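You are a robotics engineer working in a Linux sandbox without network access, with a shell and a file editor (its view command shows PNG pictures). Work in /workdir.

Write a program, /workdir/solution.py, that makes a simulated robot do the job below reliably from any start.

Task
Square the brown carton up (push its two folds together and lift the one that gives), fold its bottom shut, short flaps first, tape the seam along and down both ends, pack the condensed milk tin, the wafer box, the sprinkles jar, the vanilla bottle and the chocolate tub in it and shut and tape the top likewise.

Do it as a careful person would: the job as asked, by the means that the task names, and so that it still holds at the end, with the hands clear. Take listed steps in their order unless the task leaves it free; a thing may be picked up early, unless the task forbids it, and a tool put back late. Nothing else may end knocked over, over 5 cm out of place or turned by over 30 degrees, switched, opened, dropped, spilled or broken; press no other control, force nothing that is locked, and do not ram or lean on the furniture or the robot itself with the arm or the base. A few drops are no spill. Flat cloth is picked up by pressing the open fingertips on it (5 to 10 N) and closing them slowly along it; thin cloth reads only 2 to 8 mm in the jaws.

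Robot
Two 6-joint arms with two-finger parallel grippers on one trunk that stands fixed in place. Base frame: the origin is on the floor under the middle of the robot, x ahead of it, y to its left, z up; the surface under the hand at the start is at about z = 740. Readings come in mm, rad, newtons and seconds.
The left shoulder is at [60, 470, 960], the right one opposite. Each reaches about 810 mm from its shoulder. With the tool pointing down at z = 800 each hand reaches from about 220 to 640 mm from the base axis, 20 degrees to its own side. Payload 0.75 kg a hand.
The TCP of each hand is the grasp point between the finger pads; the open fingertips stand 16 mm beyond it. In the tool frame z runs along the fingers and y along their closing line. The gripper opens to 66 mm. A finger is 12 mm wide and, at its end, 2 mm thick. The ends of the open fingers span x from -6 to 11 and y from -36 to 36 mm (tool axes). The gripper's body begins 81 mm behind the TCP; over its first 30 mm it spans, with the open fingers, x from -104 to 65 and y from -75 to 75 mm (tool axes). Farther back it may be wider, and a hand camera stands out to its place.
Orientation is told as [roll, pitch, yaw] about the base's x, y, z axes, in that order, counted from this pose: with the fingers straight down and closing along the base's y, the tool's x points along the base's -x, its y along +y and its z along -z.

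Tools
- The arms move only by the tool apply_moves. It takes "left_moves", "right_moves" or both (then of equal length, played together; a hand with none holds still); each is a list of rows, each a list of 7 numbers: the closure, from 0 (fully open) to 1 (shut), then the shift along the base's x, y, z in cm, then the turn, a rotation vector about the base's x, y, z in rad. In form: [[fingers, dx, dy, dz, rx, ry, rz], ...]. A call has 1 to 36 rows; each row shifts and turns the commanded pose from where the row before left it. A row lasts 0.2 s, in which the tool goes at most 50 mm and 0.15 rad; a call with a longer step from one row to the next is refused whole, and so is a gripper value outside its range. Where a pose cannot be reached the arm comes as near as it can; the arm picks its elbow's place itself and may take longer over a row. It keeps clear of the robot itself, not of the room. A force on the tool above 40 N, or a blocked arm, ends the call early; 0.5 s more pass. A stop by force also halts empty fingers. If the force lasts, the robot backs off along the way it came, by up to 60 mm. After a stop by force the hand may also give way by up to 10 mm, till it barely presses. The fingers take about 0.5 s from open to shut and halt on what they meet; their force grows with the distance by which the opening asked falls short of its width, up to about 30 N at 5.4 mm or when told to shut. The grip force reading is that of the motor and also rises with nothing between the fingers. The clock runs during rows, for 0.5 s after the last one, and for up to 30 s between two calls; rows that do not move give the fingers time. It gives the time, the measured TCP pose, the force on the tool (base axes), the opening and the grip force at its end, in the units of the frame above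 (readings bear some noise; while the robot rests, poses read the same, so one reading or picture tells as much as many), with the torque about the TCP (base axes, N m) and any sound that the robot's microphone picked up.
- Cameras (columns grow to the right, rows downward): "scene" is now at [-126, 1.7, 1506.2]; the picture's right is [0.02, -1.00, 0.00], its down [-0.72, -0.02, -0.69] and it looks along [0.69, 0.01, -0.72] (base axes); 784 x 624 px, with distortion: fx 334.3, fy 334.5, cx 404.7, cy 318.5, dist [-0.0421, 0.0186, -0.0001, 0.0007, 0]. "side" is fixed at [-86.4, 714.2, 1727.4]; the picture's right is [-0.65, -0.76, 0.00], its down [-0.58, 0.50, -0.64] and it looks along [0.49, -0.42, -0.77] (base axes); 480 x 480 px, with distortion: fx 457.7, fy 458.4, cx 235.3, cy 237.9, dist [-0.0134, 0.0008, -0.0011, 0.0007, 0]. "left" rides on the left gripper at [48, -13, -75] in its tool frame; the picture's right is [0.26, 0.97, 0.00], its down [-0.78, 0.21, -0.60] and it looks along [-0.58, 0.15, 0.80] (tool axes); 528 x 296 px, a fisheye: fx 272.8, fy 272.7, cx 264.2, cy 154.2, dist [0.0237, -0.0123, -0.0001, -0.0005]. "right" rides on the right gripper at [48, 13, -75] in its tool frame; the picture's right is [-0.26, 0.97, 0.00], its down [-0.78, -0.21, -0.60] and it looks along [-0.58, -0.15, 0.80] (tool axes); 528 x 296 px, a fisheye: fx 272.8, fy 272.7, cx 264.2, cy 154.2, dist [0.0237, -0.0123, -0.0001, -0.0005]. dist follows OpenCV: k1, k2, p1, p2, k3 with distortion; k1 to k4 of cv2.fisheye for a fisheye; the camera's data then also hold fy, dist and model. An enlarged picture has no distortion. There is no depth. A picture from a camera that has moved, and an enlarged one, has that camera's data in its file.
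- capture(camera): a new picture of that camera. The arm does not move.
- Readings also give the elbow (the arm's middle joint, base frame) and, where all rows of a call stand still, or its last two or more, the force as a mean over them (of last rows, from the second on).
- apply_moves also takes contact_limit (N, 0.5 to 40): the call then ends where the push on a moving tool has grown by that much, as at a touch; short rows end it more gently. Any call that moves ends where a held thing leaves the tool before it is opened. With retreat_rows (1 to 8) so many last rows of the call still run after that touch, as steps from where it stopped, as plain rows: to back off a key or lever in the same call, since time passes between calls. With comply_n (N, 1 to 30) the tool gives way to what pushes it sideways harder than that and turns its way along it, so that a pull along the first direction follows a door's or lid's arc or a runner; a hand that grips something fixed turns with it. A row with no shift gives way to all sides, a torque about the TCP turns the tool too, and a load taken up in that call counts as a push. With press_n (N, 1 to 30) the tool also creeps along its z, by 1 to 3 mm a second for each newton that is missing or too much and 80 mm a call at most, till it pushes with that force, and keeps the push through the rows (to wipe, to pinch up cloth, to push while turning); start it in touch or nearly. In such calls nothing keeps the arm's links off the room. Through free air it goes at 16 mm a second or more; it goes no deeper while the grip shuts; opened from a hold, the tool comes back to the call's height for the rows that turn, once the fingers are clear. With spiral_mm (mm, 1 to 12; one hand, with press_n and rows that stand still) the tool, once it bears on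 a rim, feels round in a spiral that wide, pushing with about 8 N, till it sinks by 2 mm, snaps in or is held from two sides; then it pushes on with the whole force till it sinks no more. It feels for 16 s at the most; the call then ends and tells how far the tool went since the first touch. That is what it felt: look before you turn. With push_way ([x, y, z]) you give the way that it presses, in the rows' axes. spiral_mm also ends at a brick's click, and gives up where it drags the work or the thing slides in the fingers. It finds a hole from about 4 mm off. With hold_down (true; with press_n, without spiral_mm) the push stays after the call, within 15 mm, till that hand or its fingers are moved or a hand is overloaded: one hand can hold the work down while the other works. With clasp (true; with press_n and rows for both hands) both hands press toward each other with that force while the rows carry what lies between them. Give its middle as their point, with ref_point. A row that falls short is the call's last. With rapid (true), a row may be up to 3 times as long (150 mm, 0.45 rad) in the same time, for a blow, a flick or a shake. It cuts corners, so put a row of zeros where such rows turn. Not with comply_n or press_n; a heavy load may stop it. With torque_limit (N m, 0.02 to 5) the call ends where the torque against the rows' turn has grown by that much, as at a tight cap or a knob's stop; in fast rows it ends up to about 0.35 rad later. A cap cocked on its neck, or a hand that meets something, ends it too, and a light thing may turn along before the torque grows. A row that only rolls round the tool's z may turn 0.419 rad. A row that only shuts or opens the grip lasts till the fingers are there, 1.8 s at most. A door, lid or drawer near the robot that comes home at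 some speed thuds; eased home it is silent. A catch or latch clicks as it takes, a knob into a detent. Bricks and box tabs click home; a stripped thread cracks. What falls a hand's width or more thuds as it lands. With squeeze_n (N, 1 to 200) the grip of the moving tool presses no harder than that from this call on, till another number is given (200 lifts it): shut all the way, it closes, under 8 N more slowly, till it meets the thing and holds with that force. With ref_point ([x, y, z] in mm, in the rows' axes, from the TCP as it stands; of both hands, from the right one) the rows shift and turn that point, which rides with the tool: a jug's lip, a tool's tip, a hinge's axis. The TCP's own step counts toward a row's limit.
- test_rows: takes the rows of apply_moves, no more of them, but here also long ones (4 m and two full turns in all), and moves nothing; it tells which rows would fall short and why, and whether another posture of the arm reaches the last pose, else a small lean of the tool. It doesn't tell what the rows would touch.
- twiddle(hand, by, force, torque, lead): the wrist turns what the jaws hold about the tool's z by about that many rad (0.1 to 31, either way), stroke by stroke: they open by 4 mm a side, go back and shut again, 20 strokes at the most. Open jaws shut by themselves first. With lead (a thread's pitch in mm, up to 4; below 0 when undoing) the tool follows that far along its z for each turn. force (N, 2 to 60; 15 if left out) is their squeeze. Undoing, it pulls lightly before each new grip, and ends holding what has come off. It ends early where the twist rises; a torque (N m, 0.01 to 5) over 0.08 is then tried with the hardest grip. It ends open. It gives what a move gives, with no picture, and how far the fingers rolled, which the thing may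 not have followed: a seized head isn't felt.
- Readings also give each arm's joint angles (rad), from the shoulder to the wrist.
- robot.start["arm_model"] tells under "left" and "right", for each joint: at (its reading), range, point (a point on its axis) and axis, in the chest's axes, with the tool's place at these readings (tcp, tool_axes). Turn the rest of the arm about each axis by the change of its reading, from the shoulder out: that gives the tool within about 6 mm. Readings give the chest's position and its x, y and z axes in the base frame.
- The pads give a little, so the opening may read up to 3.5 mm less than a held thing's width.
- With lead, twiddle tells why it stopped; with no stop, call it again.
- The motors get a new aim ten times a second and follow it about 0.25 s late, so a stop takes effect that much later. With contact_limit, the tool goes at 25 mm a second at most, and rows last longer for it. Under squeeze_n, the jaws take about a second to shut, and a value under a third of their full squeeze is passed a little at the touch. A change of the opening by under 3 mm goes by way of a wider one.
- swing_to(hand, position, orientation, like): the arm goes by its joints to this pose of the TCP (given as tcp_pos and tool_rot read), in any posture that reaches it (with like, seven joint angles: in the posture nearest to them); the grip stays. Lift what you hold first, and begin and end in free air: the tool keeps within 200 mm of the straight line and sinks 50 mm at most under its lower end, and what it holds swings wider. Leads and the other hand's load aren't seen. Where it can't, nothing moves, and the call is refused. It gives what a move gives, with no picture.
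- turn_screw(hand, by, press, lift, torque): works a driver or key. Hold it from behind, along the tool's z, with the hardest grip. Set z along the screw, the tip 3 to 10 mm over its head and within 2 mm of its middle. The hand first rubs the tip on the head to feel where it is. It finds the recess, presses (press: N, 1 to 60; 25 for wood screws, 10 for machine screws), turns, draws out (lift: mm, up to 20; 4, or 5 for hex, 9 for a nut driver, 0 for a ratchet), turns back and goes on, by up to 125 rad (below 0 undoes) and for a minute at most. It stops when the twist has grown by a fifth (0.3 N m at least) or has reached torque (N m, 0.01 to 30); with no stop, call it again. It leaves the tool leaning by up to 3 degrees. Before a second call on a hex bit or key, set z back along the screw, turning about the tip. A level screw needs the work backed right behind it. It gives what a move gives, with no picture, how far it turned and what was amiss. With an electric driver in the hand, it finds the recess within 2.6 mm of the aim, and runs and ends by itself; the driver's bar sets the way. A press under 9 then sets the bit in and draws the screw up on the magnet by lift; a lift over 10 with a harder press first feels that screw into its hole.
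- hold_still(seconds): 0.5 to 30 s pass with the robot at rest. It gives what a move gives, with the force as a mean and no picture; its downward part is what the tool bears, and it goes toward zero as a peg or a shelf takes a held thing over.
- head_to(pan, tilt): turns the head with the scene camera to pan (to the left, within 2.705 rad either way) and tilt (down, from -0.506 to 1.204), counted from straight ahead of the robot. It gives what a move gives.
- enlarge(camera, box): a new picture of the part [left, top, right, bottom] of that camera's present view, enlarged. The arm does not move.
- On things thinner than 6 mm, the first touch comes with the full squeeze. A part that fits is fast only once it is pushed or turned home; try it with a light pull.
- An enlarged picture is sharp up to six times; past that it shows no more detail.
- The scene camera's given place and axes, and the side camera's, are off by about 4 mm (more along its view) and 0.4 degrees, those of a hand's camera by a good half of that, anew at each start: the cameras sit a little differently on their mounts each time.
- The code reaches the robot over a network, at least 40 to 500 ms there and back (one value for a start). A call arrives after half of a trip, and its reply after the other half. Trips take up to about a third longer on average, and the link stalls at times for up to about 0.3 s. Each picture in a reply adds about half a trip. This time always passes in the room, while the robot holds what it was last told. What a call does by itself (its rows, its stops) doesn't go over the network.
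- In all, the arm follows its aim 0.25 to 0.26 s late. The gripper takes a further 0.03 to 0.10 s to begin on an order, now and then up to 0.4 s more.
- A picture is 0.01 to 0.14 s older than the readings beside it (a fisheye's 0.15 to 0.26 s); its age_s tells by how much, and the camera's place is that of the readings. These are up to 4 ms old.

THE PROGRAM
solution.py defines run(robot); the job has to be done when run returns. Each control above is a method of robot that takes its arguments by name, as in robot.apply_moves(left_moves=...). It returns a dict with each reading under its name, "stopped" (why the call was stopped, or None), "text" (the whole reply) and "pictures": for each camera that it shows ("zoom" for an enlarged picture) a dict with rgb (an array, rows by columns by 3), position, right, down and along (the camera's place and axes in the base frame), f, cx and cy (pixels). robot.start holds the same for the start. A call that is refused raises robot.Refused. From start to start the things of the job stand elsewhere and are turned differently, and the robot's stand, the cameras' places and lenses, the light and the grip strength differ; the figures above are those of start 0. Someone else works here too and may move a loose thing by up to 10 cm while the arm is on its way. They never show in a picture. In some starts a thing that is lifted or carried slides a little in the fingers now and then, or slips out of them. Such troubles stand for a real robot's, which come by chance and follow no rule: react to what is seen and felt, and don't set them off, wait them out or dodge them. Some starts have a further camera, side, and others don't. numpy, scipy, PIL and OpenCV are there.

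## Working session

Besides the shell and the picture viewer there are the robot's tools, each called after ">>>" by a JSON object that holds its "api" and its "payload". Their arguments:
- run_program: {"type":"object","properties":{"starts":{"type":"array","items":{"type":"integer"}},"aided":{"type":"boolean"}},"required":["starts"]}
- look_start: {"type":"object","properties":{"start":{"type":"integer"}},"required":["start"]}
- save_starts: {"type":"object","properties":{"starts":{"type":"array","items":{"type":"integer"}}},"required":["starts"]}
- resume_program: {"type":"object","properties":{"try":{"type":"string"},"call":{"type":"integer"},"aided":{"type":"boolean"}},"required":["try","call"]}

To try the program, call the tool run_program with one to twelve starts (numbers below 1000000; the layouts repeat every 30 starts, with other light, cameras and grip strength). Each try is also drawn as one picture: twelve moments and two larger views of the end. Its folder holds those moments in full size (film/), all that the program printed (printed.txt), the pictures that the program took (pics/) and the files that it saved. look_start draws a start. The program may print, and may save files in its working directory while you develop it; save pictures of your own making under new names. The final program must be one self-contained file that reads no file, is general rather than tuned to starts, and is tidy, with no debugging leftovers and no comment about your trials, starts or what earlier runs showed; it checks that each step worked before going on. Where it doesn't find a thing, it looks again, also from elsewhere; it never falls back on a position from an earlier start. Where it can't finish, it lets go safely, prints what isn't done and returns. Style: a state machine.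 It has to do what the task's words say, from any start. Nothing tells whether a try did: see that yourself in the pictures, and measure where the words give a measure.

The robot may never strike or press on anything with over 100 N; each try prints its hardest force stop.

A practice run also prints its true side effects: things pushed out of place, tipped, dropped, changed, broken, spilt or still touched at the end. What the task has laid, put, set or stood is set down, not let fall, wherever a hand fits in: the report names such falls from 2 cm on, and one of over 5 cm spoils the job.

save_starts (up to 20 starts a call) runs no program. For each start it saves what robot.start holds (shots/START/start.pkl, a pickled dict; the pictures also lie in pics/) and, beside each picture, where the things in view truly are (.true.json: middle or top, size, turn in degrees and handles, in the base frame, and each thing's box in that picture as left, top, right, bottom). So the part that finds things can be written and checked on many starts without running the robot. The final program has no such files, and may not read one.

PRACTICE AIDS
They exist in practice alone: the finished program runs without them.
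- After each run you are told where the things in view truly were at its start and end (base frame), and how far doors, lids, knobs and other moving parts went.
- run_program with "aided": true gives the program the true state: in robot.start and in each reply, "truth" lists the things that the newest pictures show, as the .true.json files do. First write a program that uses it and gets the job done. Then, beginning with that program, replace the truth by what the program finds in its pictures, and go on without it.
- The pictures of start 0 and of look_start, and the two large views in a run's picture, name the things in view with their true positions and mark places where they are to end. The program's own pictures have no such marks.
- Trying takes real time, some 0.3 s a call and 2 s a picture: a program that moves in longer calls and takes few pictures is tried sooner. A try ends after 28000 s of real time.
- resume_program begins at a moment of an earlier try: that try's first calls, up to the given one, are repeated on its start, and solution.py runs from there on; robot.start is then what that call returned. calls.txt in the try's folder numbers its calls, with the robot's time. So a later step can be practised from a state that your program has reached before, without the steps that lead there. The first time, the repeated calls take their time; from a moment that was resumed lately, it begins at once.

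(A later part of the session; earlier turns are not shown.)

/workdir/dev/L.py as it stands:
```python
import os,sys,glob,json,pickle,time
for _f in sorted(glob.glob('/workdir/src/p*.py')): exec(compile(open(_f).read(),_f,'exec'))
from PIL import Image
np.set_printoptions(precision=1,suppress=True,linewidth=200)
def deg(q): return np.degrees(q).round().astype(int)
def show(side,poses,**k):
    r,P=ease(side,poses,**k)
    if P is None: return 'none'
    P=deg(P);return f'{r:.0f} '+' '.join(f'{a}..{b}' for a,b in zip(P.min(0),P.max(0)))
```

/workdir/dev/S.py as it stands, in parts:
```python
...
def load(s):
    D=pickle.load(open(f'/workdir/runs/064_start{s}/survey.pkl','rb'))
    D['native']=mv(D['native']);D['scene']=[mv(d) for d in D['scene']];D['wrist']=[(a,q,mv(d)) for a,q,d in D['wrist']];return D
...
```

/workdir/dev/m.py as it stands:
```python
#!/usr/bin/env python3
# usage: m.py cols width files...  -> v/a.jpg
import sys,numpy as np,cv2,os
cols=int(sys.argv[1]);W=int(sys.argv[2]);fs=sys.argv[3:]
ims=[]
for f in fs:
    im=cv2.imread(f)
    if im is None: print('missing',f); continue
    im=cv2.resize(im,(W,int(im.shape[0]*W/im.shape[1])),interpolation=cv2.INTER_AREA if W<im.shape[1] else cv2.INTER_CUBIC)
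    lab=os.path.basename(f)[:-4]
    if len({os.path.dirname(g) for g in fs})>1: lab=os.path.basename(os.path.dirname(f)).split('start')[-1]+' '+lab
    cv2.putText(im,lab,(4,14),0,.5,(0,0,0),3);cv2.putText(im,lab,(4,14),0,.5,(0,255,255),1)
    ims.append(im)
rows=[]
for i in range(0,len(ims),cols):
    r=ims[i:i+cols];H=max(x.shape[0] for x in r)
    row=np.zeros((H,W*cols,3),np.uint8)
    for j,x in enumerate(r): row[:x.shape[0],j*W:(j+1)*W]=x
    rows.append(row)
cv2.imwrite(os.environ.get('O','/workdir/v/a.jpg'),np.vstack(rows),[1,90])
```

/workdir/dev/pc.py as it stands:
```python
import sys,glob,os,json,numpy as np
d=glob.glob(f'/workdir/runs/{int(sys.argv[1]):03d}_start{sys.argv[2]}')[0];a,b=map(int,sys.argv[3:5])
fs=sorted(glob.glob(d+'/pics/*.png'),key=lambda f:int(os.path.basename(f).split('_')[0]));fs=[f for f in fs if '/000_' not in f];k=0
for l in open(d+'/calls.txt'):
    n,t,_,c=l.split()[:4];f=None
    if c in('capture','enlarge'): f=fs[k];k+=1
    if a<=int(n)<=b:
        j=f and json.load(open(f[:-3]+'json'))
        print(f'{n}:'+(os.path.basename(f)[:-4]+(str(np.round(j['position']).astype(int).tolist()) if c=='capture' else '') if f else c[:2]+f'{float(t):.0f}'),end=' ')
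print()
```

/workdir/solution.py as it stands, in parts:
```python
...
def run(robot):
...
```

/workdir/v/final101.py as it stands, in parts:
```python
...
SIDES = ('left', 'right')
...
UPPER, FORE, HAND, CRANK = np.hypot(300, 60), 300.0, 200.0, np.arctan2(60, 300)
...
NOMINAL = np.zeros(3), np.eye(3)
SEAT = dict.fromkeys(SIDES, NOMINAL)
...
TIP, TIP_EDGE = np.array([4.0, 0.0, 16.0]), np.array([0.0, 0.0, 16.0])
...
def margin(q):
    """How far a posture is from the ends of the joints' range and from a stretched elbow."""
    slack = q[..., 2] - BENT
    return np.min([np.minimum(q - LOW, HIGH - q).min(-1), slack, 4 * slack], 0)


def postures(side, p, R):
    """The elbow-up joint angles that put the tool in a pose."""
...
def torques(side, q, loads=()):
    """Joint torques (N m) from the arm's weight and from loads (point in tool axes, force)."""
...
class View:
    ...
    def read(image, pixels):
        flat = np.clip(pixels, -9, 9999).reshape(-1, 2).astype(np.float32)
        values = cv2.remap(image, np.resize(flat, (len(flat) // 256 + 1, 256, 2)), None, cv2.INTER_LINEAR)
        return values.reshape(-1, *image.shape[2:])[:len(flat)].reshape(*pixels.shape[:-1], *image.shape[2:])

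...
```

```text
truly, at the start (base frame, mm): brown carton middle [445.0, -133.0, 742.0], turned -83.0 degrees; condensed milk tin middle [616.0, 27.0, 773.0], turned -166.0 degrees; brown carton inside top [396.0, -139.0, 818.0], turned -83.0 degrees; wafer box middle [464.0, 30.0, 780.0], turned -160.0 degrees; sprinkles jar middle [337.0, 57.0, 777.0], turned 23.0 degrees; vanilla bottle middle [476.0, 100.0, 781.0], turned -160.0 degrees; chocolate tub middle [603.0, 128.0, 767.0], turned -123.0 degrees; brown carton back bottom flap middle [371.0, -293.0, 751.0], turned to 0.0 degrees (shut 90.0, open 0.0); brown carton front bottom flap middle [352.0, -144.0, 742.0], turned to 0.0 degrees (shut 90.0, open 0.0); brown carton left bottom flap middle [353.0, -119.0, 748.0], turned to 0.0 degrees (shut 90.0, open 0.0); brown carton back wall middle [464.0, -281.0, 751.0], turned to 178.0 degrees (shut 90.0, open 0.0); brown carton left wall middle [442.0, -108.0, 748.0], turned to 2.0 degrees (shut 90.0, open 0.0); avocado wedge middle [332.0, 206.0, 756.0], turned -84.0 degrees; brown carton left top flap middle [531.0, -96.0, 748.0], turned to 0.0 degrees (shut 90.0, open 0.0); brown carton back top flap middle [557.0, -269.0, 751.0], turned to 0.0 degrees (shut 90.0, open 0.0); brown carton front top flap middle [538.0, -121.0, 742.0], turned to 0.0 degrees (shut 90.0, open 0.0)
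truly, at the end (base frame, mm): brown carton middle [460.0, -111.0, 797.0], turned -48.0 degrees; condensed milk tin middle [347.0, -172.0, 780.0], turned 142.0 degrees; brown carton inside top [403.0, -162.0, 748.0], turned -48.0 degrees; wafer box middle [413.0, -218.0, 787.0], turned 42.0 degrees; sprinkles jar middle [457.0, -170.0, 785.0], turned 59.0 degrees; vanilla bottle middle [352.0, -113.0, 788.0], turned -23.0 degrees; chocolate tub middle [398.0, -123.0, 774.0], turned -121.0 degrees; push pop lid middle [311.0, -636.0, 749.0], turned -90.0 degrees; green tape gun middle [429.0, -487.0, 769.0], turned 8.0 degrees; yellow pudding basin middle [465.0, 410.0, 776.0], turned -90.0 degrees; push pop lid middle [398.0, -636.0, 749.0], turned -90.0 degrees; avocado cube middle [332.0, 264.0, 756.0], turned -96.0 degrees; push pop tube middle [319.0, -722.0, 777.0], turned -90.0 degrees; crank paddle middle [460.0, 256.0, 800.0], turned 0.0 degrees; push pop tube middle [401.0, -722.0, 777.0], turned -90.0 degrees; blue tasting dish middle [332.0, 235.0, 744.0], turned -90.0 degrees
truly, parts that move: brown carton back bottom flap turns from 90 (shut) to 0 (open) degrees: 0 at the start, -10.6 to 90.6 on the way, 90 at the end; brown carton front bottom flap turns from 90 (shut) to 0 (open) degrees: 0 at the start, -3.6 to 90.4 on the way, 90 at the end; brown carton left bottom flap turns from 90 (shut) to 0 (open) degrees: 0 at the start, 0 to 100.5 on the way, 89.7 at the end; brown carton back wall turns from 90 (shut) to 0 (open) degrees: 178 at the start, 86.7 to 178 on the way, 92.6 at the end; brown carton left wall turns from 90 (shut) to 0 (open) degrees: 2 at the start, 2 to 93.3 on the way, 87.4 at the end; brown carton left top flap turns from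 90 (shut) to 0 (open) degrees: 0 at the start, -61.8 to 98.9 on the way, 90 at the end; brown carton back top flap turns from 90 (shut) to 0 (open) degrees: 0 at the start, -61.2 to 90.3 on the way, 90.2 at the end; brown carton front top flap turns from 90 (shut) to 0 (open) degrees: 0 at the start, -60.2 to 90.5 on the way, 90.3 at the end
pack: stopped in row 4 (left hand): the force on the tool passed its limit at 40 N (the readings are from after the stop); the commanded pose is now the measured one
pack: stopped in row 4 (left hand): the force on the tool passed its limit at 40 N (the readings are from after the stop); the commanded pose is now the measured one
pack: stopped in row 6 (left hand): the arm was blocked; the commanded pose is now the measured one
pack: stopped in row 9 (left hand): the arm was blocked; the commanded pose is now the measured one
pack: stopped in row 5 (left hand): the arm was blocked; the commanded pose is now the measured one
The carton is packed, shut and taped.

start 185: the program ran to its end; ended at 1148 s after 511 calls; force stops 0; side effects: none; picture: runs/101_start185/film.png
truly, at the start (base frame, mm): brown carton middle [410.0, -136.0, 742.0], turned -95.0 degrees; condensed milk tin middle [325.0, 78.0, 773.0], turned 58.0 degrees; brown carton inside top [360.0, -132.0, 818.0], turned -95.0 degrees; wafer box middle [528.0, 45.0, 780.0], turned 49.0 degrees; sprinkles jar middle [619.0, 125.0, 777.0], turned -88.0 degrees; vanilla bottle middle [428.0, 112.0, 781.0], turned -23.0 degrees; chocolate tub middle [539.0, 144.0, 767.0], turned -91.0 degrees; brown carton left bottom flap middle [322.0, -103.0, 748.0], turned to 0.0 degrees (shut 90.0, open 0.0); brown carton front bottom flap middle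 [316.0, -128.0, 742.0], turned to 0.0 degrees (shut 90.0, open 0.0); brown carton left wall middle [412.0, -111.0, 748.0], turned to 2.0 degrees (shut 90.0, open 0.0); brown carton back bottom flap middle [303.0, -277.0, 751.0], turned to 0.0 degrees (shut 90.0, open 0.0); brown carton back wall middle [397.0, -285.0, 751.0], turned to 178.0 degrees (shut 90.0, open 0.0); brown carton left top flap middle [501.0, -119.0, 748.0], turned to 0.0 degrees (shut 90.0, open 0.0); brown carton front top flap middle [503.0, -144.0, 742.0], turned to 0.0 degrees (shut 90.0, open 0.0); brown carton back top flap middle [490.0, -293.0, 751.0], turned to 0.0 degrees (shut 90.0, open 0.0); yellow pudding basin middle [465.0, 410.0, 776.0], turned -90.0 degrees
truly, at the end (base frame, mm): brown carton middle [463.0, -115.0, 797.0], turned -46.0 degrees; condensed milk tin middle [358.0, -174.0, 780.0], turned -138.0 degrees; brown carton inside top [407.0, -168.0, 748.0], turned -46.0 degrees; wafer box middle [419.0, -220.0, 787.0], turned 43.0 degrees; sprinkles jar middle [465.0, -167.0, 785.0], turned -115.0 degrees; vanilla bottle middle [356.0, -115.0, 788.0], turned 27.0 degrees; chocolate tub middle [405.0, -128.0, 774.0], turned -107.0 degrees; push pop lid middle [311.0, -636.0, 749.0], turned -90.0 degrees; yellow pudding basin middle [465.0, 410.0, 776.0], turned -90.0 degrees; push pop lid middle [398.0, -636.0, 749.0], turned -90.0 degrees; green tape gun middle [450.0, -481.0, 769.0], turned 9.0 degrees; avocado cube middle [332.0, 264.0, 756.0], turned -96.0 degrees; push pop tube middle [319.0, -722.0, 777.0], turned -90.0 degrees; crank paddle middle [460.0, 256.0, 800.0], turned 0.0 degrees; push pop tube middle [401.0, -722.0, 777.0], turned -90.0 degrees;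 blue tasting dish middle [332.0, 235.0, 744.0], turned -90.0 degrees
truly, parts that move: brown carton left bottom flap turns from 90 (shut) to 0 (open) degrees: 0 at the start, 0 to 99.9 on the way, 89.7 at the end; brown carton front bottom flap turns from 90 (shut) to 0 (open) degrees: 0 at the start, -3.7 to 90.3 on the way, 90 at the end; brown carton left wall turns from 90 (shut) to 0 (open) degrees: 2 at the start, 2 to 93.6 on the way, 87.4 at the end; brown carton back bottom flap turns from 90 (shut) to 0 (open) degrees: 0 at the start, -10.4 to 90.3 on the way, 90 at the end; brown carton back wall turns from 90 (shut) to 0 (open) degrees: 178 at the start, 86.4 to 178 on the way, 92.6 at the end; brown carton left top flap turns from 90 (shut) to 0 (open) degrees: 0 at the start, -61.3 to 101.1 on the way, 90 at the end; brown carton front top flap turns from 90 (shut) to 0 (open) degrees: 0 at the start, -59.3 to 90.6 on the way, 90.3 at the end; brown carton back top flap turns from 90 (shut) to 0 (open) degrees: 0 at the start, -62.8 to 90.3 on the way, 90.2 at the end
make_room: the condensed milk tin is not where it was
The carton is packed, shut and taped.

start 186: the program ran to its end; ended at 1325 s after 591 calls; force stops 0; side effects: none; picture: runs/101_start186/film.png
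truly, at the start (base frame, mm): brown carton middle [431.0, -29.0, 742.0], turned -65.0 degrees; condensed milk tin middle [310.0, 193.0, 773.0], turned -19.0 degrees; brown carton inside top [387.0, -50.0, 818.0], turned -65.0 degrees; wafer box middle [616.0, 140.0, 780.0], turned -22.0 degrees; sprinkles jar middle [483.0, 154.0, 777.0], turned -62.0 degrees; vanilla bottle middle [669.0, 213.0, 781.0], turned 45.0 degrees; chocolate tub middle [551.0, 238.0, 767.0], turned -114.0 degrees; brown carton left bottom flap middle [339.0, -45.0, 748.0], turned to 0.0 degrees (shut 90.0, open 0.0); brown carton front bottom flap middle [347.0, -69.0, 742.0], turned to 0.0 degrees (shut 90.0, open 0.0); brown carton back bottom flap middle [411.0, -205.0, 751.0], turned to 0.0 degrees (shut 90.0, open 0.0); brown carton left wall middle [421.0, -6.0, 748.0], turned to 2.0 degrees (shut 90.0, open 0.0); brown carton back wall middle [496.0, -165.0, 751.0], turned to 178.0 degrees (shut 90.0, open 0.0); brown carton right wall middle [506.0, -187.0, 744.0], turned to 2.0 degrees (shut 90.0, open 0.0); brown carton left top flap middle [502.0, 32.0, 748.0], turned to 0.0 degrees (shut 90.0, open 0.0); brown carton front top flap middle [516.0, 11.0, 742.0], turned to 0.0 degrees (shut 90.0, open 0.0); brown carton back top flap middle [580.0, -124.0, 751.0], turned to 0.0 degrees (shut 90.0, open 0.0)
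truly, at the end (base frame, mm): brown carton middle [452.0, -62.0, 797.0], turned -47.0 degrees; condensed milk tin middle [344.0, -119.0, 780.0], turned -151.0 degrees; brown carton inside top [396.0, -114.0, 748.0], turned -47.0 degrees; wafer box middle [410.0, -169.0, 787.0], turned -144.0 degrees; sprinkles jar middle [452.0, -120.0, 785.0], turned -65.0 degrees; vanilla bottle middle [350.0, -65.0, 788.0], turned 67.0 degrees; chocolate tub middle [394.0, -72.0, 774.0], turned 169.0 degrees; push pop tube middle [319.0, -622.0, 777.0], turned -90.0 degrees; push pop lid middle [311.0, -536.0, 749.0], turned -90.0 degrees; avocado cube middle [332.0, 364.0, 756.0], turned -96.0 degrees; push pop tube middle [401.0, -622.0, 777.0], turned -90.0 degrees; crank paddle middle [460.0, 356.0, 800.0], turned 0.0 degrees; push pop lid middle [398.0, -536.0, 749.0], turned -90.0 degrees; plunger middle [330.0, -741.0, 780.0], turned -90.0 degrees; avocado wedge middle [332.0, 306.0, 756.0], turned -84.0 degrees; blue tasting dish middle [332.0, 335.0, 744.0], turned -90.0 degrees
truly, parts that move: brown carton left bottom flap turns from 90 (shut) to 0 (open) degrees: 0 at the start, 0 to 100.2 on the way, 89.7 at the end; brown carton front bottom flap turns from 90 (shut) to 0 (open) degrees: 0 at the start, -3.7 to 90.3 on the way, 90 at the end; brown carton back bottom flap turns from 90 (shut) to 0 (open) degrees: 0 at the start, -10 to 90.6 on the way, 90 at the end; brown carton left wall turns from 90 (shut) to 0 (open) degrees: 2 at the start, 2 to 94.4 on the way, 87.4 at the end; brown carton back wall turns from 90 (shut) to 0 (open) degrees: 178 at the start, 85.6 to 178 on the way, 92.6 at the end; brown carton right wall turns from 90 (shut) to 0 (open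) degrees: 2 at the start, 2 to 94.4 on the way, 87.4 at the end; brown carton left top flap turns from 90 (shut) to 0 (open) degrees: 0 at the start, -61.9 to 100.1 on the way, 90 at the end; brown carton front top flap turns from 90 (shut) to 0 (open) degrees: 0 at the start, -59.2 to 90.6 on the way, 90.3 at the end
make_room: the condensed milk tin is not where it was
pack: stopped in row 8 (left hand): the held thing left the tool; the commanded pose is now the measured one
The carton is packed, shut and taped.

start 187: the program ran to its end; ended at 989 s after 492 calls; force stops 0; side effects: none; picture: runs/101_start187/film.png
truly, at the start (base frame, mm): brown carton middle [433.0, -59.0, 742.0], turned -84.0 degrees; condensed milk tin middle [519.0, 123.0, 773.0], turned 105.0 degrees; brown carton inside top [384.0, -64.0, 818.0], turned -84.0 degrees; wafer box middle [693.0, 228.0, 780.0], turned -158.0 degrees; sprinkles jar middle [655.0, 116.0, 777.0], turned -99.0 degrees; vanilla bottle middle [369.0, 152.0, 781.0], turned 160.0 degrees; chocolate tub middle [541.0, 204.0, 767.0], turned 15.0 degrees; brown carton left bottom flap middle [341.0, -43.0, 748.0], turned to 0.0 degrees (shut 90.0, open 0.0); brown carton front bottom flap middle [340.0, -69.0, 742.0], turned to 0.0 degrees (shut 90.0, open 0.0); brown carton back bottom flap middle [356.0, -218.0, 751.0], turned to 0.0 degrees (shut 90.0, open 0.0); brown carton left wall middle [430.0, -34.0, 748.0], turned to 2.0 degrees (shut 90.0, open 0.0); brown carton back wall middle [449.0, -208.0, 751.0], turned to 178.0 degrees (shut 90.0, open 0.0); brown carton left top flap middle [520.0, -24.0, 748.0], turned to 0.0 degrees (shut 90.0, open 0.0); brown carton front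 top flap middle [526.0, -48.0, 742.0], turned to 0.0 degrees (shut 90.0, open 0.0); brown carton back top flap middle [542.0, -197.0, 751.0], turned to 0.0 degrees (shut 90.0, open 0.0); green tape gun middle [418.0, -384.0, 769.0], turned 12.0 degrees
truly, at the end (base frame, mm): brown carton middle [463.0, -87.0, 797.0], turned -47.0 degrees; condensed milk tin middle [350.0, -148.0, 780.0], turned -47.0 degrees; brown carton inside top [406.0, -139.0, 748.0], turned -47.0 degrees; wafer box middle [416.0, -192.0, 787.0], turned 43.0 degrees; sprinkles jar middle [465.0, -140.0, 785.0], turned 173.0 degrees; vanilla bottle middle [357.0, -89.0, 788.0], turned -142.0 degrees; chocolate tub middle [404.0, -98.0, 774.0], turned -62.0 degrees; push pop tube middle [319.0, -622.0, 777.0], turned -90.0 degrees; push pop lid middle [311.0, -536.0, 749.0], turned -90.0 degrees; avocado cube middle [332.0, 364.0, 756.0], turned -96.0 degrees; crank paddle middle [460.0, 356.0, 800.0], turned 0.0 degrees; push pop tube middle [401.0, -622.0, 777.0], turned -90.0 degrees; push pop lid middle [398.0, -536.0, 749.0], turned -90.0 degrees; avocado wedge middle [332.0, 306.0, 756.0], turned -84.0 degrees; blue tasting dish middle [332.0, 335.0, 744.0], turned -90.0 degrees; plunger middle [330.0, -741.0, 780.0], turned -90.0 degrees
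truly, parts that move: brown carton left bottom flap turns from 90 (shut) to 0 (open) degrees: 0 at the start, 0 to 101.3 on the way, 89.7 at the end; brown carton front bottom flap turns from 90 (shut) to 0 (open) degrees: 0 at the start, -3.5 to 90.3 on the way, 90 at the end; brown carton back bottom flap turns from 90 (shut) to 0 (open) degrees: 0 at the start, -10.2 to 90.6 on the way, 90 at the end; brown carton left wall turns from 90 (shut) to 0 (open) degrees: 2 at the start, 2 to 94 on the way, 87.4 at the end; brown carton back wall turns from 90 (shut) to 0 (open) degrees: 178 at the start, 86 to 178 on the way, 92.6 at the end; brown carton left top flap turns from 90 (shut) to 0 (open) degrees: 0 at the start, -61.1 to 101.6 on the way, 90 at the end; brown carton front top flap turns from 90 (shut) to 0 (open) degrees: 0 at the start, -59.7 to 90.6 on the way, 90.3 at the end; brown carton back top flap turns from 90 (shut) to 0 (open) degrees: 0 at the start, -60.9 to 90.3 on the way, 90.2 at the end
The carton is packed, shut and taped.

start 188: the program ran to its end; ended at 1034 s after 465 calls; force stops 0; side effects: none; picture: runs/101_start188/film.png
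truly, at the start (base frame, mm): brown carton middle [438.0, -112.0, 742.0], turned -96.0 degrees; condensed milk tin middle [304.0, 96.0, 773.0], turned -144.0 degrees; brown carton inside top [388.0, -107.0, 818.0], turned -96.0 degrees; wafer box middle [575.0, 195.0, 780.0], turned 0.0 degrees; sprinkles jar middle [483.0, 151.0, 777.0], turned -40.0 degrees; vanilla bottle middle [411.0, 142.0, 781.0], turned 134.0 degrees; chocolate tub middle [557.0, 86.0, 767.0], turned -101.0 degrees; coil spring middle [373.0, 226.0, 762.0], turned -90.0 degrees; crank paddle middle [410.0, 306.0, 800.0], turned 0.0 degrees; avocado wedge middle [282.0, 256.0, 756.0], turned -84.0 degrees; lock knob middle [427.0, 226.0, 761.0], turned -90.0 degrees; brown carton back bottom flap middle [329.0, -251.0, 751.0], turned to 0.0 degrees (shut 90.0, open 0.0); brown carton left bottom flap middle [351.0, -78.0, 748.0], turned to 0.0 degrees (shut 90.0, open 0.0); brown carton front bottom flap middle [344.0, -102.0, 742.0], turned to 0.0 degrees (shut 90.0, open 0.0); blue tasting dish middle [282.0, 285.0, 744.0], turned -90.0 degrees; avocado cube middle [282.0, 314.0, 756.0], turned -96.0 degrees
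truly, at the end (base frame, mm): brown carton middle [453.0, -116.0, 797.0], turned -48.0 degrees; condensed milk tin middle [341.0, -176.0, 780.0], turned 7.0 degrees; brown carton inside top [396.0, -168.0, 748.0], turned -48.0 degrees; wafer box middle [405.0, -224.0, 787.0], turned -138.0 degrees; sprinkles jar middle [452.0, -173.0, 785.0], turned 178.0 degrees; vanilla bottle middle [344.0, -115.0, 788.0], turned 87.0 degrees; chocolate tub middle [396.0, -122.0, 774.0], turned -12.0 degrees; crank paddle middle [410.0, 306.0, 800.0], turned 0.0 degrees; push pop lid middle [261.0, -586.0, 749.0], turned -90.0 degrees; yellow pudding basin middle [415.0, 460.0, 776.0], turned -90.0 degrees; avocado cube middle [282.0, 314.0, 756.0], turned -96.0 degrees; push pop lid middle [348.0, -586.0, 749.0], turned -90.0 degrees; push pop tube middle [269.0, -672.0, 777.0], turned -90.0 degrees; push pop tube middle [351.0, -672.0, 777.0], turned -90.0 degrees; green tape gun middle [421.0, -451.0, 769.0], turned 4.0 degrees; blue tasting dish middle [282.0, 285.0, 744.0], turned -90.0 degrees
truly, parts that move: brown carton back bottom flap turns from 90 (shut) to 0 (open) degrees: 0 at the start, -9.7 to 90.6 on the way, 90 at the end; brown carton left bottom flap turns from 90 (shut) to 0 (open) degrees: 0 at the start, 0 to 100.8 on the way, 89.7 at the end; brown carton front bottom flap turns from 90 (shut) to 0 (open) degrees: 0 at the start, -3.8 to 90.3 on the way, 90 at the end; brown carton right bottom flap turns from 90 (shut) to 0 (open) degrees: -0 at the start, -0.5 to 100.5 on the way, 89.7 at the end; brown carton back wall turns from 90 (shut) to 0 (open) degrees: 178 at the start, 85.8 to 178 on the way, 92.6 at the end; brown carton left wall turns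 from 90 (shut) to 0 (open) degrees: 2 at the start, 2 to 94.2 on the way, 87.4 at the end; brown carton left top flap turns from 90 (shut) to 0 (open) degrees: 0 at the start, -61.6 to 100.4 on the way, 90 at the end; brown carton front top flap turns from 90 (shut) to 0 (open) degrees: 0 at the start, -60 to 90.6 on the way, 90.3 at the end
The carton is packed, shut and taped.

start 189: the program ran to its end; ended at 1408 s after 674 calls; force stops 0; side effects: none; picture: runs/101_start189/film.png
truly, at the start (base frame, mm): brown carton middle [329.0, -107.0, 742.0], turned -65.0 degrees; condensed milk tin middle [337.0, 67.0, 773.0], turned -89.0 degrees; brown carton inside top [285.0, -128.0, 818.0], turned -65.0 degrees; wafer box middle [623.0, 146.0, 780.0], turned 142.0 degrees; sprinkles jar middle [282.0, 166.0, 777.0], turned 23.0 degrees; vanilla bottle middle [399.0, 113.0, 781.0], turned -99.0 degrees; chocolate tub middle [501.0, 75.0, 767.0], turned 143.0 degrees; yellow pudding basin middle [415.0, 460.0, 776.0], turned -90.0 degrees; brown carton left wall middle [319.0, -84.0, 748.0], turned to 2.0 degrees (shut 90.0, open 0.0); brown carton left bottom flap middle [237.0, -123.0, 748.0], turned to 0.0 degrees (shut 90.0, open 0.0); brown carton front bottom flap middle [245.0, -147.0, 742.0], turned to 0.0 degrees (shut 90.0, open 0.0); brown carton back wall middle [393.0, -243.0, 751.0], turned to 178.0 degrees (shut 90.0, open 0.0); brown carton back bottom flap middle [309.0, -283.0, 751.0], turned to 0.0 degrees (shut 90.0, open 0.0); brown carton left top flap middle [400.0, -46.0, 748.0], turned to 0.0 degrees (shut 90.0, open 0.0); brown carton front top flap middle [414.0, -67.0, 742.0], turned to 0.0 degrees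 (shut 90.0, open 0.0); brown carton back top flap middle [478.0, -203.0, 751.0], turned to 0.0 degrees (shut 90.0, open 0.0)
truly, at the end (base frame, mm): brown carton middle [456.0, -107.0, 797.0], turned -47.0 degrees; condensed milk tin middle [344.0, -169.0, 780.0], turned 97.0 degrees; brown carton inside top [401.0, -160.0, 748.0], turned -47.0 degrees; wafer box middle [413.0, -215.0, 787.0], turned 44.0 degrees; sprinkles jar middle [456.0, -160.0, 785.0], turned 71.0 degrees; vanilla bottle middle [351.0, -109.0, 788.0], turned 53.0 degrees; chocolate tub middle [394.0, -120.0, 774.0], turned 32.0 degrees; push pop lid middle [261.0, -586.0, 749.0], turned -90.0 degrees; crank paddle middle [410.0, 306.0, 800.0], turned 0.0 degrees; yellow pudding basin middle [415.0, 460.0, 776.0], turned -90.0 degrees; push pop lid middle [348.0, -586.0, 749.0], turned -90.0 degrees; avocado cube middle [282.0, 314.0, 756.0], turned -96.0 degrees; push pop tube middle [269.0, -672.0, 777.0], turned -90.0 degrees; push pop tube middle [351.0, -672.0, 777.0], turned -90.0 degrees; green tape gun middle [422.0, -452.0, 769.0], turned 6.0 degrees; blue tasting dish middle [282.0, 285.0, 744.0], turned -90.0 degrees
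truly, parts that move: brown carton left wall turns from 90 (shut) to 0 (open) degrees: 2 at the start, 2 to 93.7 on the way, 87.4 at the end; brown carton left bottom flap turns from 90 (shut) to 0 (open) degrees: 0 at the start, 0 to 100 on the way, 89.7 at the end; brown carton front bottom flap turns from 90 (shut) to 0 (open) degrees: 0 at the start, -3.8 to 90.4 on the way, 90 at the end; brown carton back wall turns from 90 (shut) to 0 (open) degrees: 178 at the start, 86.3 to 178 on the way, 92.6 at the end; brown carton back bottom flap turns from 90 (shut) to 0 (open) degrees: 0 at the start, -10.9 to 90.6 on the way, 90 at the end; brown carton left top flap turns from 90 (shut) to 0 (open) degrees: 0 at the start, -62 to 100.2 on the way, 90 at the end; brown carton front top flap turns from 90 (shut) to 0 (open) degrees: 0 at the start, -60 to 90.6 on the way, 90.3 at the end; brown carton back top flap turns from 90 (shut) to 0 (open) degrees: 0 at the start, -61.4 to 90.3 on the way, 90.2 at the end
pack: the sprinkles jar is not where it was
pack: stopped in row 1 (right hand): the held thing left the tool; the commanded pose is now the measured one
The carton is packed, shut and taped.
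```

```bash
cd /workdir && cmp solution.py v/final101.py && cmp solution.py runs/101_start189/solution.py && echo final-form && dev/chk 101; python3 dev/pc.py 101 184 225 470
```

```text
final-form
225:264_zoom 226:265_zoom 227:ap498 228:sw500 229:ap508 230:ap512 231:ap519 232:272_zoom 233:ap524 234:ap529 235:ap536 236:277_zoom 237:ap541 238:ap544 239:280_zoom 240:281_zoom 241:ap554 242:ap556 243:ho558 244:285_right[328, 94, 952] 245:ap560 246:ap562 247:ap563 248:ho564 249:291_right[337, 95, 920] 250:ap568 251:ap571 252:ap572 253:ap575 254:ap577 255:ho578 256:298_right[487, -167, 963] 257:ap580 258:ap588 259:ap590 260:302_zoom 261:303_zoom 262:ap597 263:ho599 264:307_left[308, 307, 944] 265:ap602 266:ap603 267:ap604 268:ho606 269:312_left[310, 307, 906] 270:ap609 271:ap613 272:ap614 273:ap616 274:ap617 275:ap619 276:ap622 277:320_zoom 278:321_zoom 279:ap630 280:ho631 281:325_right[252, 31, 944] 282:ap634 283:ap636 284:ap637 285:ho638 286:330_right[252, 38, 912] 287:ap642 288:ap645 289:ap646 290:ap649 291:ap651 292:ho652 293:337_right[359, -242, 953] 294:ap654 295:ap657 296:340_zoom 297:341_zoom 298:ap664 299:ho665 300:345_left[507, 66, 934] 301:ap668 302:ap669 303:ap671 304:ho672 305:350_left[508, 66, 896] 306:ap674 307:ap676 308:ap677 309:ap679 310:ap680 311:ap682 312:ap686 313:358_zoom 314:359_zoom 315:ap694 316:ho695 317:362_right[211, 93, 932] 318:ap698 319:ap699 320:ap700 321:ho702 322:368_right[220, 94, 897] 323:ap704 324:ap705 325:ap707 326:ap712 327:373_zoom 328:374_zoom 329:ap719 330:ho721 331:377_right[276, -6, 928] 332:ap723 333:ap725 334:ap726 335:ho728 336:382_right[271, 4, 896] 337:ap729 338:ap731 339:ap732 340:ap737 341:388_zoom 342:389_zoom 343:ap745 344:ho746 345:392_right[204, 74, 931] 346:ap749 347:ap750 348:ap752 349:ap757 350:ap759 351:ap761 352:ap763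 353:ap764 354:ho766 355:402_right[377, -161, 940] 356:ap768 357:ap772 358:405_zoom 359:406_zoom 360:ap781 361:ho782 362:410_left[500, 91, 864] 363:ap785 364:ap787 365:ap788 366:ho789 367:415_left[531, 99, 836] 368:ap792 369:ap796 370:ap797 371:ap799 372:ap800 373:ap802 374:ap807 375:423_zoom 376:424_zoom 377:ap814 378:ho815 379:427_right[277, -3, 924] 380:ap818 381:ap820 382:ap821 383:ho822 384:432_right[277, 3, 894] 385:ap828 386:ap831 387:ap832 388:ap835 389:ap836 390:ho838 391:440_right[443, -110, 939] 392:ap840 393:ap848 394:ap850 395:444_zoom 396:445_zoom 397:ap870 398:ap872 399:ho874 400:450_left[590, 69, 930] 401:ap876 402:ap878 403:ap879 404:ho880 405:455_left[615, 58, 898] 406:ap883 407:sw884 408:sw885 409:ap887 410:ap888 411:ap890 412:ap891 413:ap893 414:ap894 415:ap896 416:ap904 417:ap906 418:sw907 419:sw908 420:470_zoom 421:471_zoom 422:472_zoom 423:473_zoom 424:474_zoom 425:ap932 426:ap934 427:ho935 428:479_left[591, 69, 931] 429:ap938 430:ap940 431:ap941 432:ho942 433:484_left[618, 61, 897] 434:ap944 435:sw946 436:sw946 437:ap949 438:ap950 439:ap952 440:ap953 441:ap954 442:ap956 443:ap958 444:ap966 445:ap968 446:sw969 447:sw970 448:499_zoom 449:500_zoom 450:501_zoom 451:502_zoom 452:503_zoom 453:ap993 454:ap995 455:ho996 456:508_left[591, 71, 930] 457:ap1005 458:ap1007 459:511_zoom 460:512_zoom 461:ap1026 462:ap1028 463:ho1029 464:516_left[594, 76, 931] 465:ap1032 466:ap1033 467:ap1034 468:ho1036 469:521_left[620, 65, 897] 470:ap1038 
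```

View /workdir/v/a.jpg

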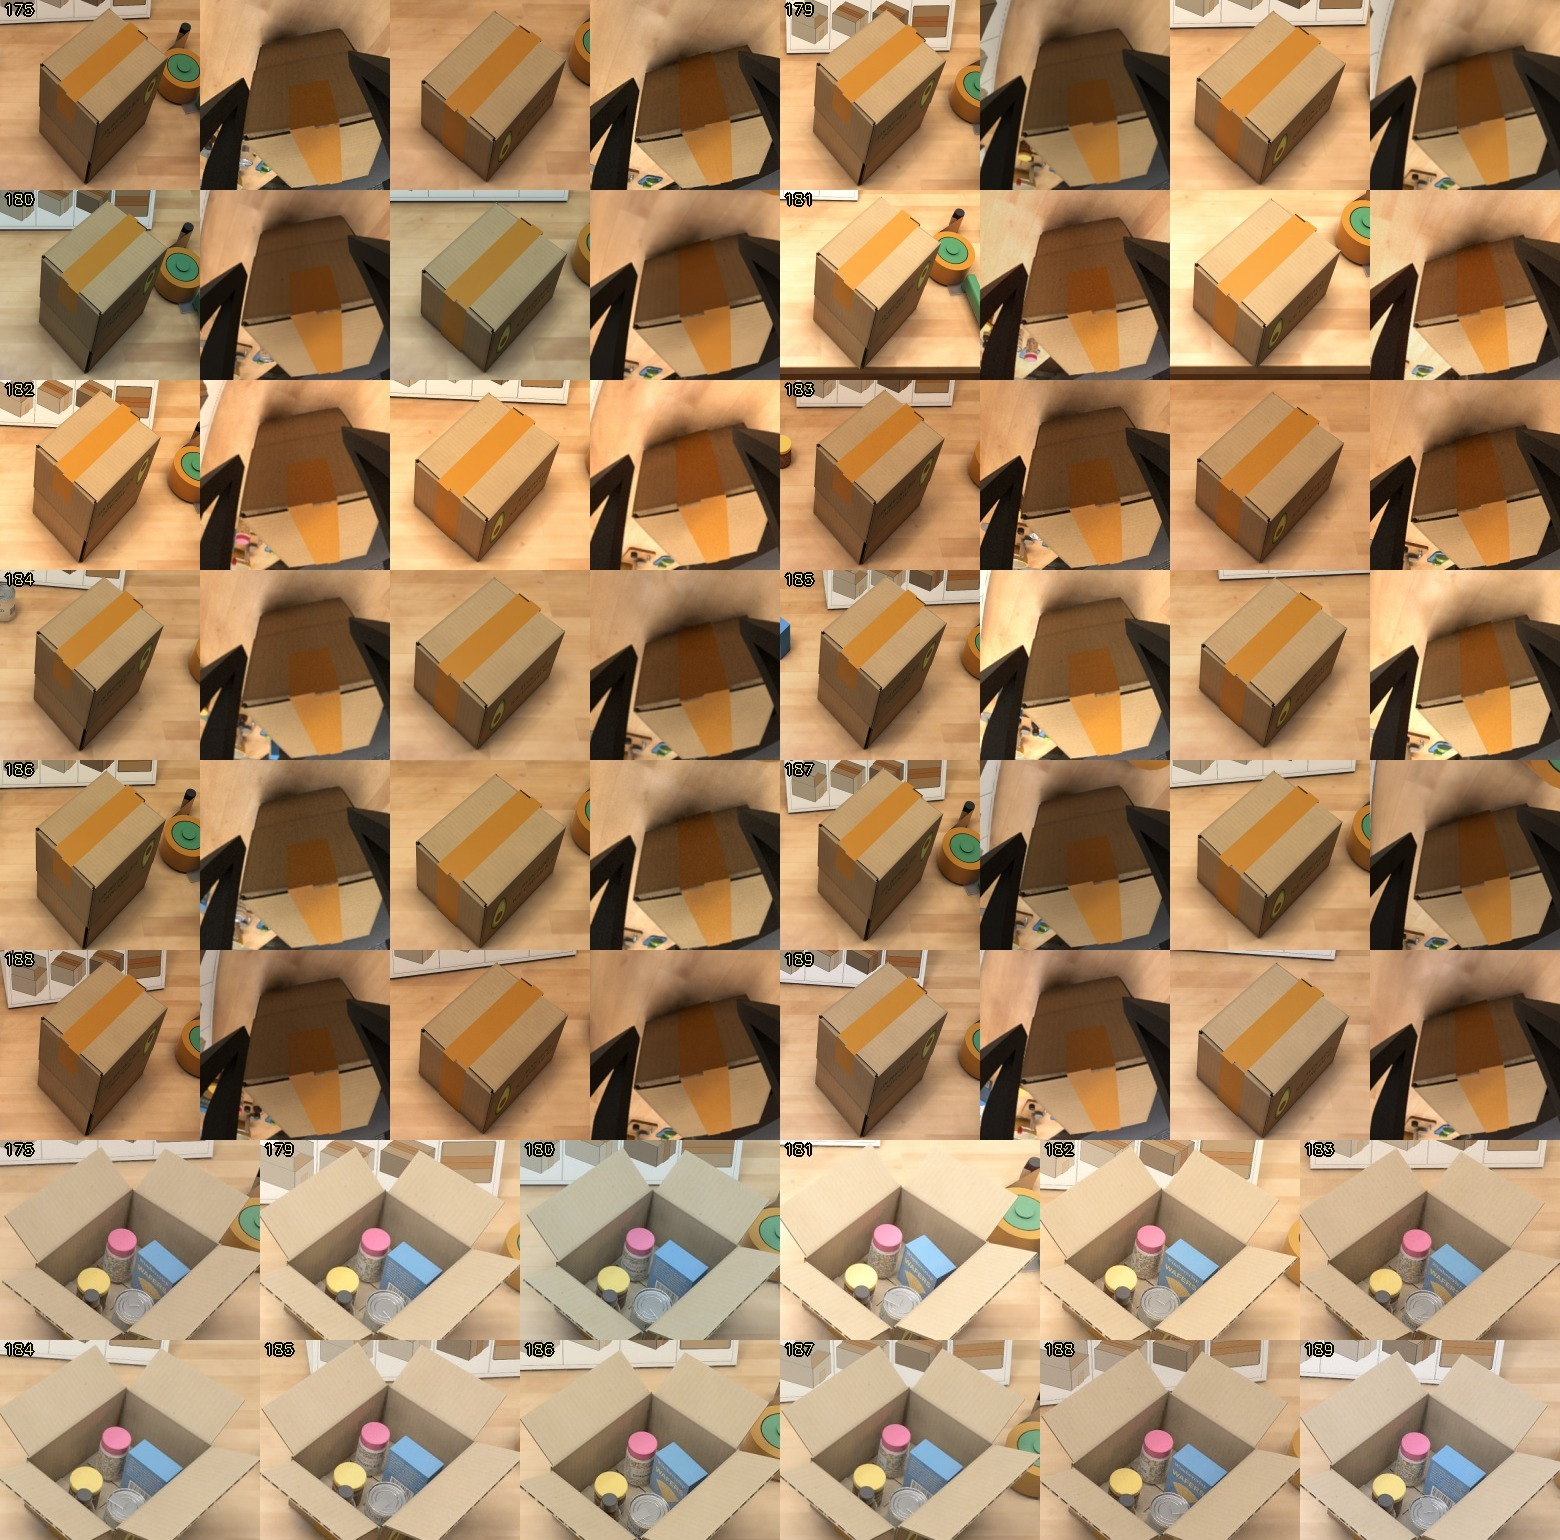

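```bash
cd /workdir && python3 dev/pc.py 101 184 469 585; P=runs/101_start184/pics; python3 dev/m.py 3 500 $P/445_zoom.png $P/450_left.png $P/455_left.png $P/474_zoom.png $P/484_left.png $P/521_left.png; ls runs/101_start184/film; cat > dev/tq.py <<'E'
exec(open('/workdir/dev/S.py').read())
SEAT.update(dict.fromkeys(SIDES,NOMINAL))
M=np.array([[0.26,0.97,0],[-0.78,0.21,-0.60],[-0.58,0.15,0.80]]).T
for n in (455,484,521):
    j=json.load(open(f'/workdir/runs/101_start184/pics/{n}_left.json'));A=np.array([j['right'],j['down'],j['along']]).T
    u,_,v=np.linalg.svd(A@np.linalg.inv(M));R=u@v;p=np.array(j['position'])-R@[48,-13,-75]
    print(n,p,'tilt %.0f'%np.degrees(np.arccos(-R[2,2])))
    for h in (0,20,40,60,80,120):
        q=postures('left',p+h*Z,R)
        print('  ',h,q and 'elbow %.2f margin %.2f tau %.2f'%(q[0][2]-CRANK,margin(q[0]),torques('left',q[0],[(TIP,-1.9*Z)])[1]))
E
python3 dev/tq.py
```

```text
469:521_left[620, 65, 897] 470:ap1038 471:sw1039 472:sw1040 473:ap1043 474:ap1044 475:ap1046 476:ap1047 477:ap1048 478:ap1050 479:ap1052 480:ap1060 481:ap1062 482:sw1063 483:sw1064 484:537_zoom 485:538_zoom 486:539_zoom 487:540_zoom 488:541_zoom 489:ap1089 490:ap1091 491:ho1092 492:545_left[594, 76, 927] 493:ap1095 494:ap1097 495:ap1098 496:ho1099 497:550_left[620, 65, 898] 498:ap1102 499:sw1103 500:sw1104 501:ap1107 502:ap1108 503:ap1111 504:ap1112 505:ap1113 506:ap1115 507:ap1117 508:ap1125 509:ap1127 510:sw1128 511:sw1129 512:566_zoom 513:567_zoom 514:568_zoom 515:569_zoom 516:570_zoom 517:ap1154 518:ap1156 519:ho1157 520:574_left[594, 77, 929] 521:ap1160 522:ap1161 523:ap1163 524:ho1164 525:580_left[622, 69, 896] 526:ap1166 527:sw1168 528:sw1169 529:ap1171 530:ap1172 531:ap1174 532:ap1175 533:ap1177 534:ap1178 535:ap1180 536:ap1188 537:ap1190 538:ap1192 539:sw1192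 540:sw1194 541:596_zoom 542:597_zoom 543:598_zoom 544:599_zoom 545:600_zoom 546:ap1218 547:ap1220 548:ho1222 549:604_left[594, 77, 930] 550:ap1224 551:ap1226 552:ap1227 553:ho1229 554:610_left[617, 69, 897] 555:ap1238 556:ap1240 557:ap1241 558:ap1242 559:ap1244 560:ap1245 561:ap1249 562:618_zoom 563:619_zoom 564:ap1256 565:ho1257 566:622_right[295, 101, 942] 567:ap1260 568:ap1262 569:ap1263 570:ho1265 571:627_right[293, 106, 907] 572:ap1270 573:ap1272 574:ap1274 575:ap1276 576:ap1277 577:ho1278 578:634_right[306, -182, 948] 579:ap1280 580:ap1284 581:637_zoom 582:ap1288 583:ap1291 584:ap1297 585:642_zoom 
00_0s.png
01_34s.png
02_83s.png
03_147s.png
04_216s.png
05_340s.png
06_479s.png
07_737s.png
08_870s.png
09_1046s.png
10_1291s.png
11_1495s.png
455 [615.2  38.8 809.7] tilt 38
   0 elbow 0.58 margin 0.15 tau 12.32
   20 elbow 0.58 margin 0.18 tau 12.29
   40 elbow 0.56 margin 0.20 tau 12.26
   60 elbow 0.54 margin 0.18 tau 12.24
   80 elbow 0.50 margin 0.14 tau 12.22
   120 elbow 0.40 margin 0.04 tau 12.20
484 [617.5  41.7 808.8] tilt 38
   0 elbow 0.59 margin 0.15 tau 12.32
   20 elbow 0.58 margin 0.18 tau 12.29
   40 elbow 0.57 margin 0.21 tau 12.26
   60 elbow 0.54 margin 0.18 tau 12.24
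   80 elbow 0.51 margin 0.15 tau 12.22
   120 elbow 0.41 margin 0.05 tau 12.20
521 [619.8  45.3 809.1] tilt 38
   0 elbow 0.59 margin 0.15 tau 12.31
   20 elbow 0.58 margin 0.18 tau 12.28
   40 elbow 0.57 margin 0.20 tau 12.25
   60 elbow 0.55 margin 0.19 tau 12.23
   80 elbow 0.51 margin 0.15 tau 12.21
   120 elbow 0.41 margin 0.05 tau 12.19
```

View /workdir/v/a.jpg

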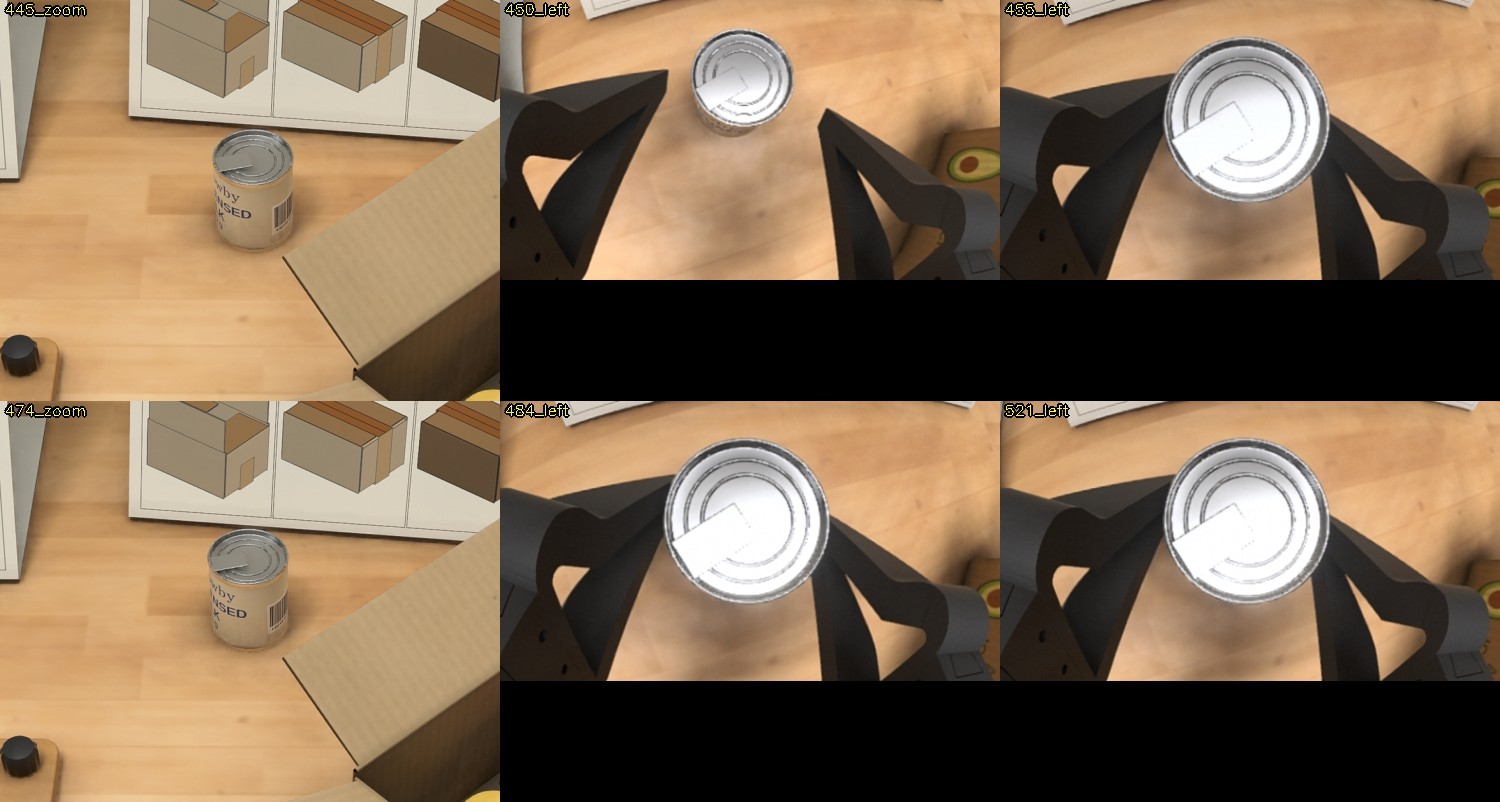

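```bash
cd /workdir && grep -nE "#D|TODO|open\(|pickle|truth|start [0-9]|earlier run|trial" solution.py; sed -n 1,22p solution.py; python3 - <<'E'
import glob,os,subprocess
sel=[]
for s in (186,189):
    d=f'runs/101_start{s}';fs=sorted(glob.glob(d+'/pics/*.png'),key=lambda f:int(os.path.basename(f).split('_')[0]));fs=[f for f in fs if '/000_' not in f];k=0;L=[]
    for l in open(d+'/calls.txt'):
        c=l.split()[3];f=None
        if c in('capture','enlarge'): f=fs[k];k+=1
        L.append((c,f))
    last=-99
    for i in range(20,len(L)-1):
        if L[i][0]==L[i+1][0]=='swing_to' and i-last>14:
            last=i;hand=lambda f:f and 'zoom' not in f
            b=[f for c,f in L[:i] if hand(f)][-1];j=next(j for j in range(i,len(L)) if hand(L[j][1]))
            z=[f for c,f in L[i:j] if f];print(s,i,b,len(z),L[j][1]);sel+=[b,z[min(4,len(z)-1)],z[-1],L[j][1]]
subprocess.run(['python3','dev/m.py','4','380']+sel)
E
```

```text
"""Set up a flat carton, tape its bottom, pack five goods in it and tape its top.

Lengths are in mm and forces in N. Angles are in degrees, except those of the joints, which are in rad.
"""
import contextlib
import copy
import itertools
from collections import namedtuple

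import cv2
import numpy as np
from scipy import ndimage
from scipy.optimize import least_squares
from scipy.sparse.csgraph import dijkstra
from scipy.spatial.transform import Rotation

X, Y, Z = np.eye(3)
LEVEL = np.array([1.0, 1.0, 0.0])
TABLE = 740.0
SIDES = ('left', 'right')
OTHER = {'left': 'right', 'right': 'left'}
TOOL_DOWN = np.diag([-1.0, 1.0, -1.0])
186 84 runs/101_start186/pics/100_left.png 9 runs/101_start186/pics/121_left.png
186 319 runs/101_start186/pics/360_left.png 9 runs/101_start186/pics/381_left.png
189 328 runs/101_start189/pics/375_left.png 7 runs/101_start189/pics/392_left.png
189 412 runs/101_start189/pics/462_right.png 7 runs/101_start189/pics/481_left.png
```

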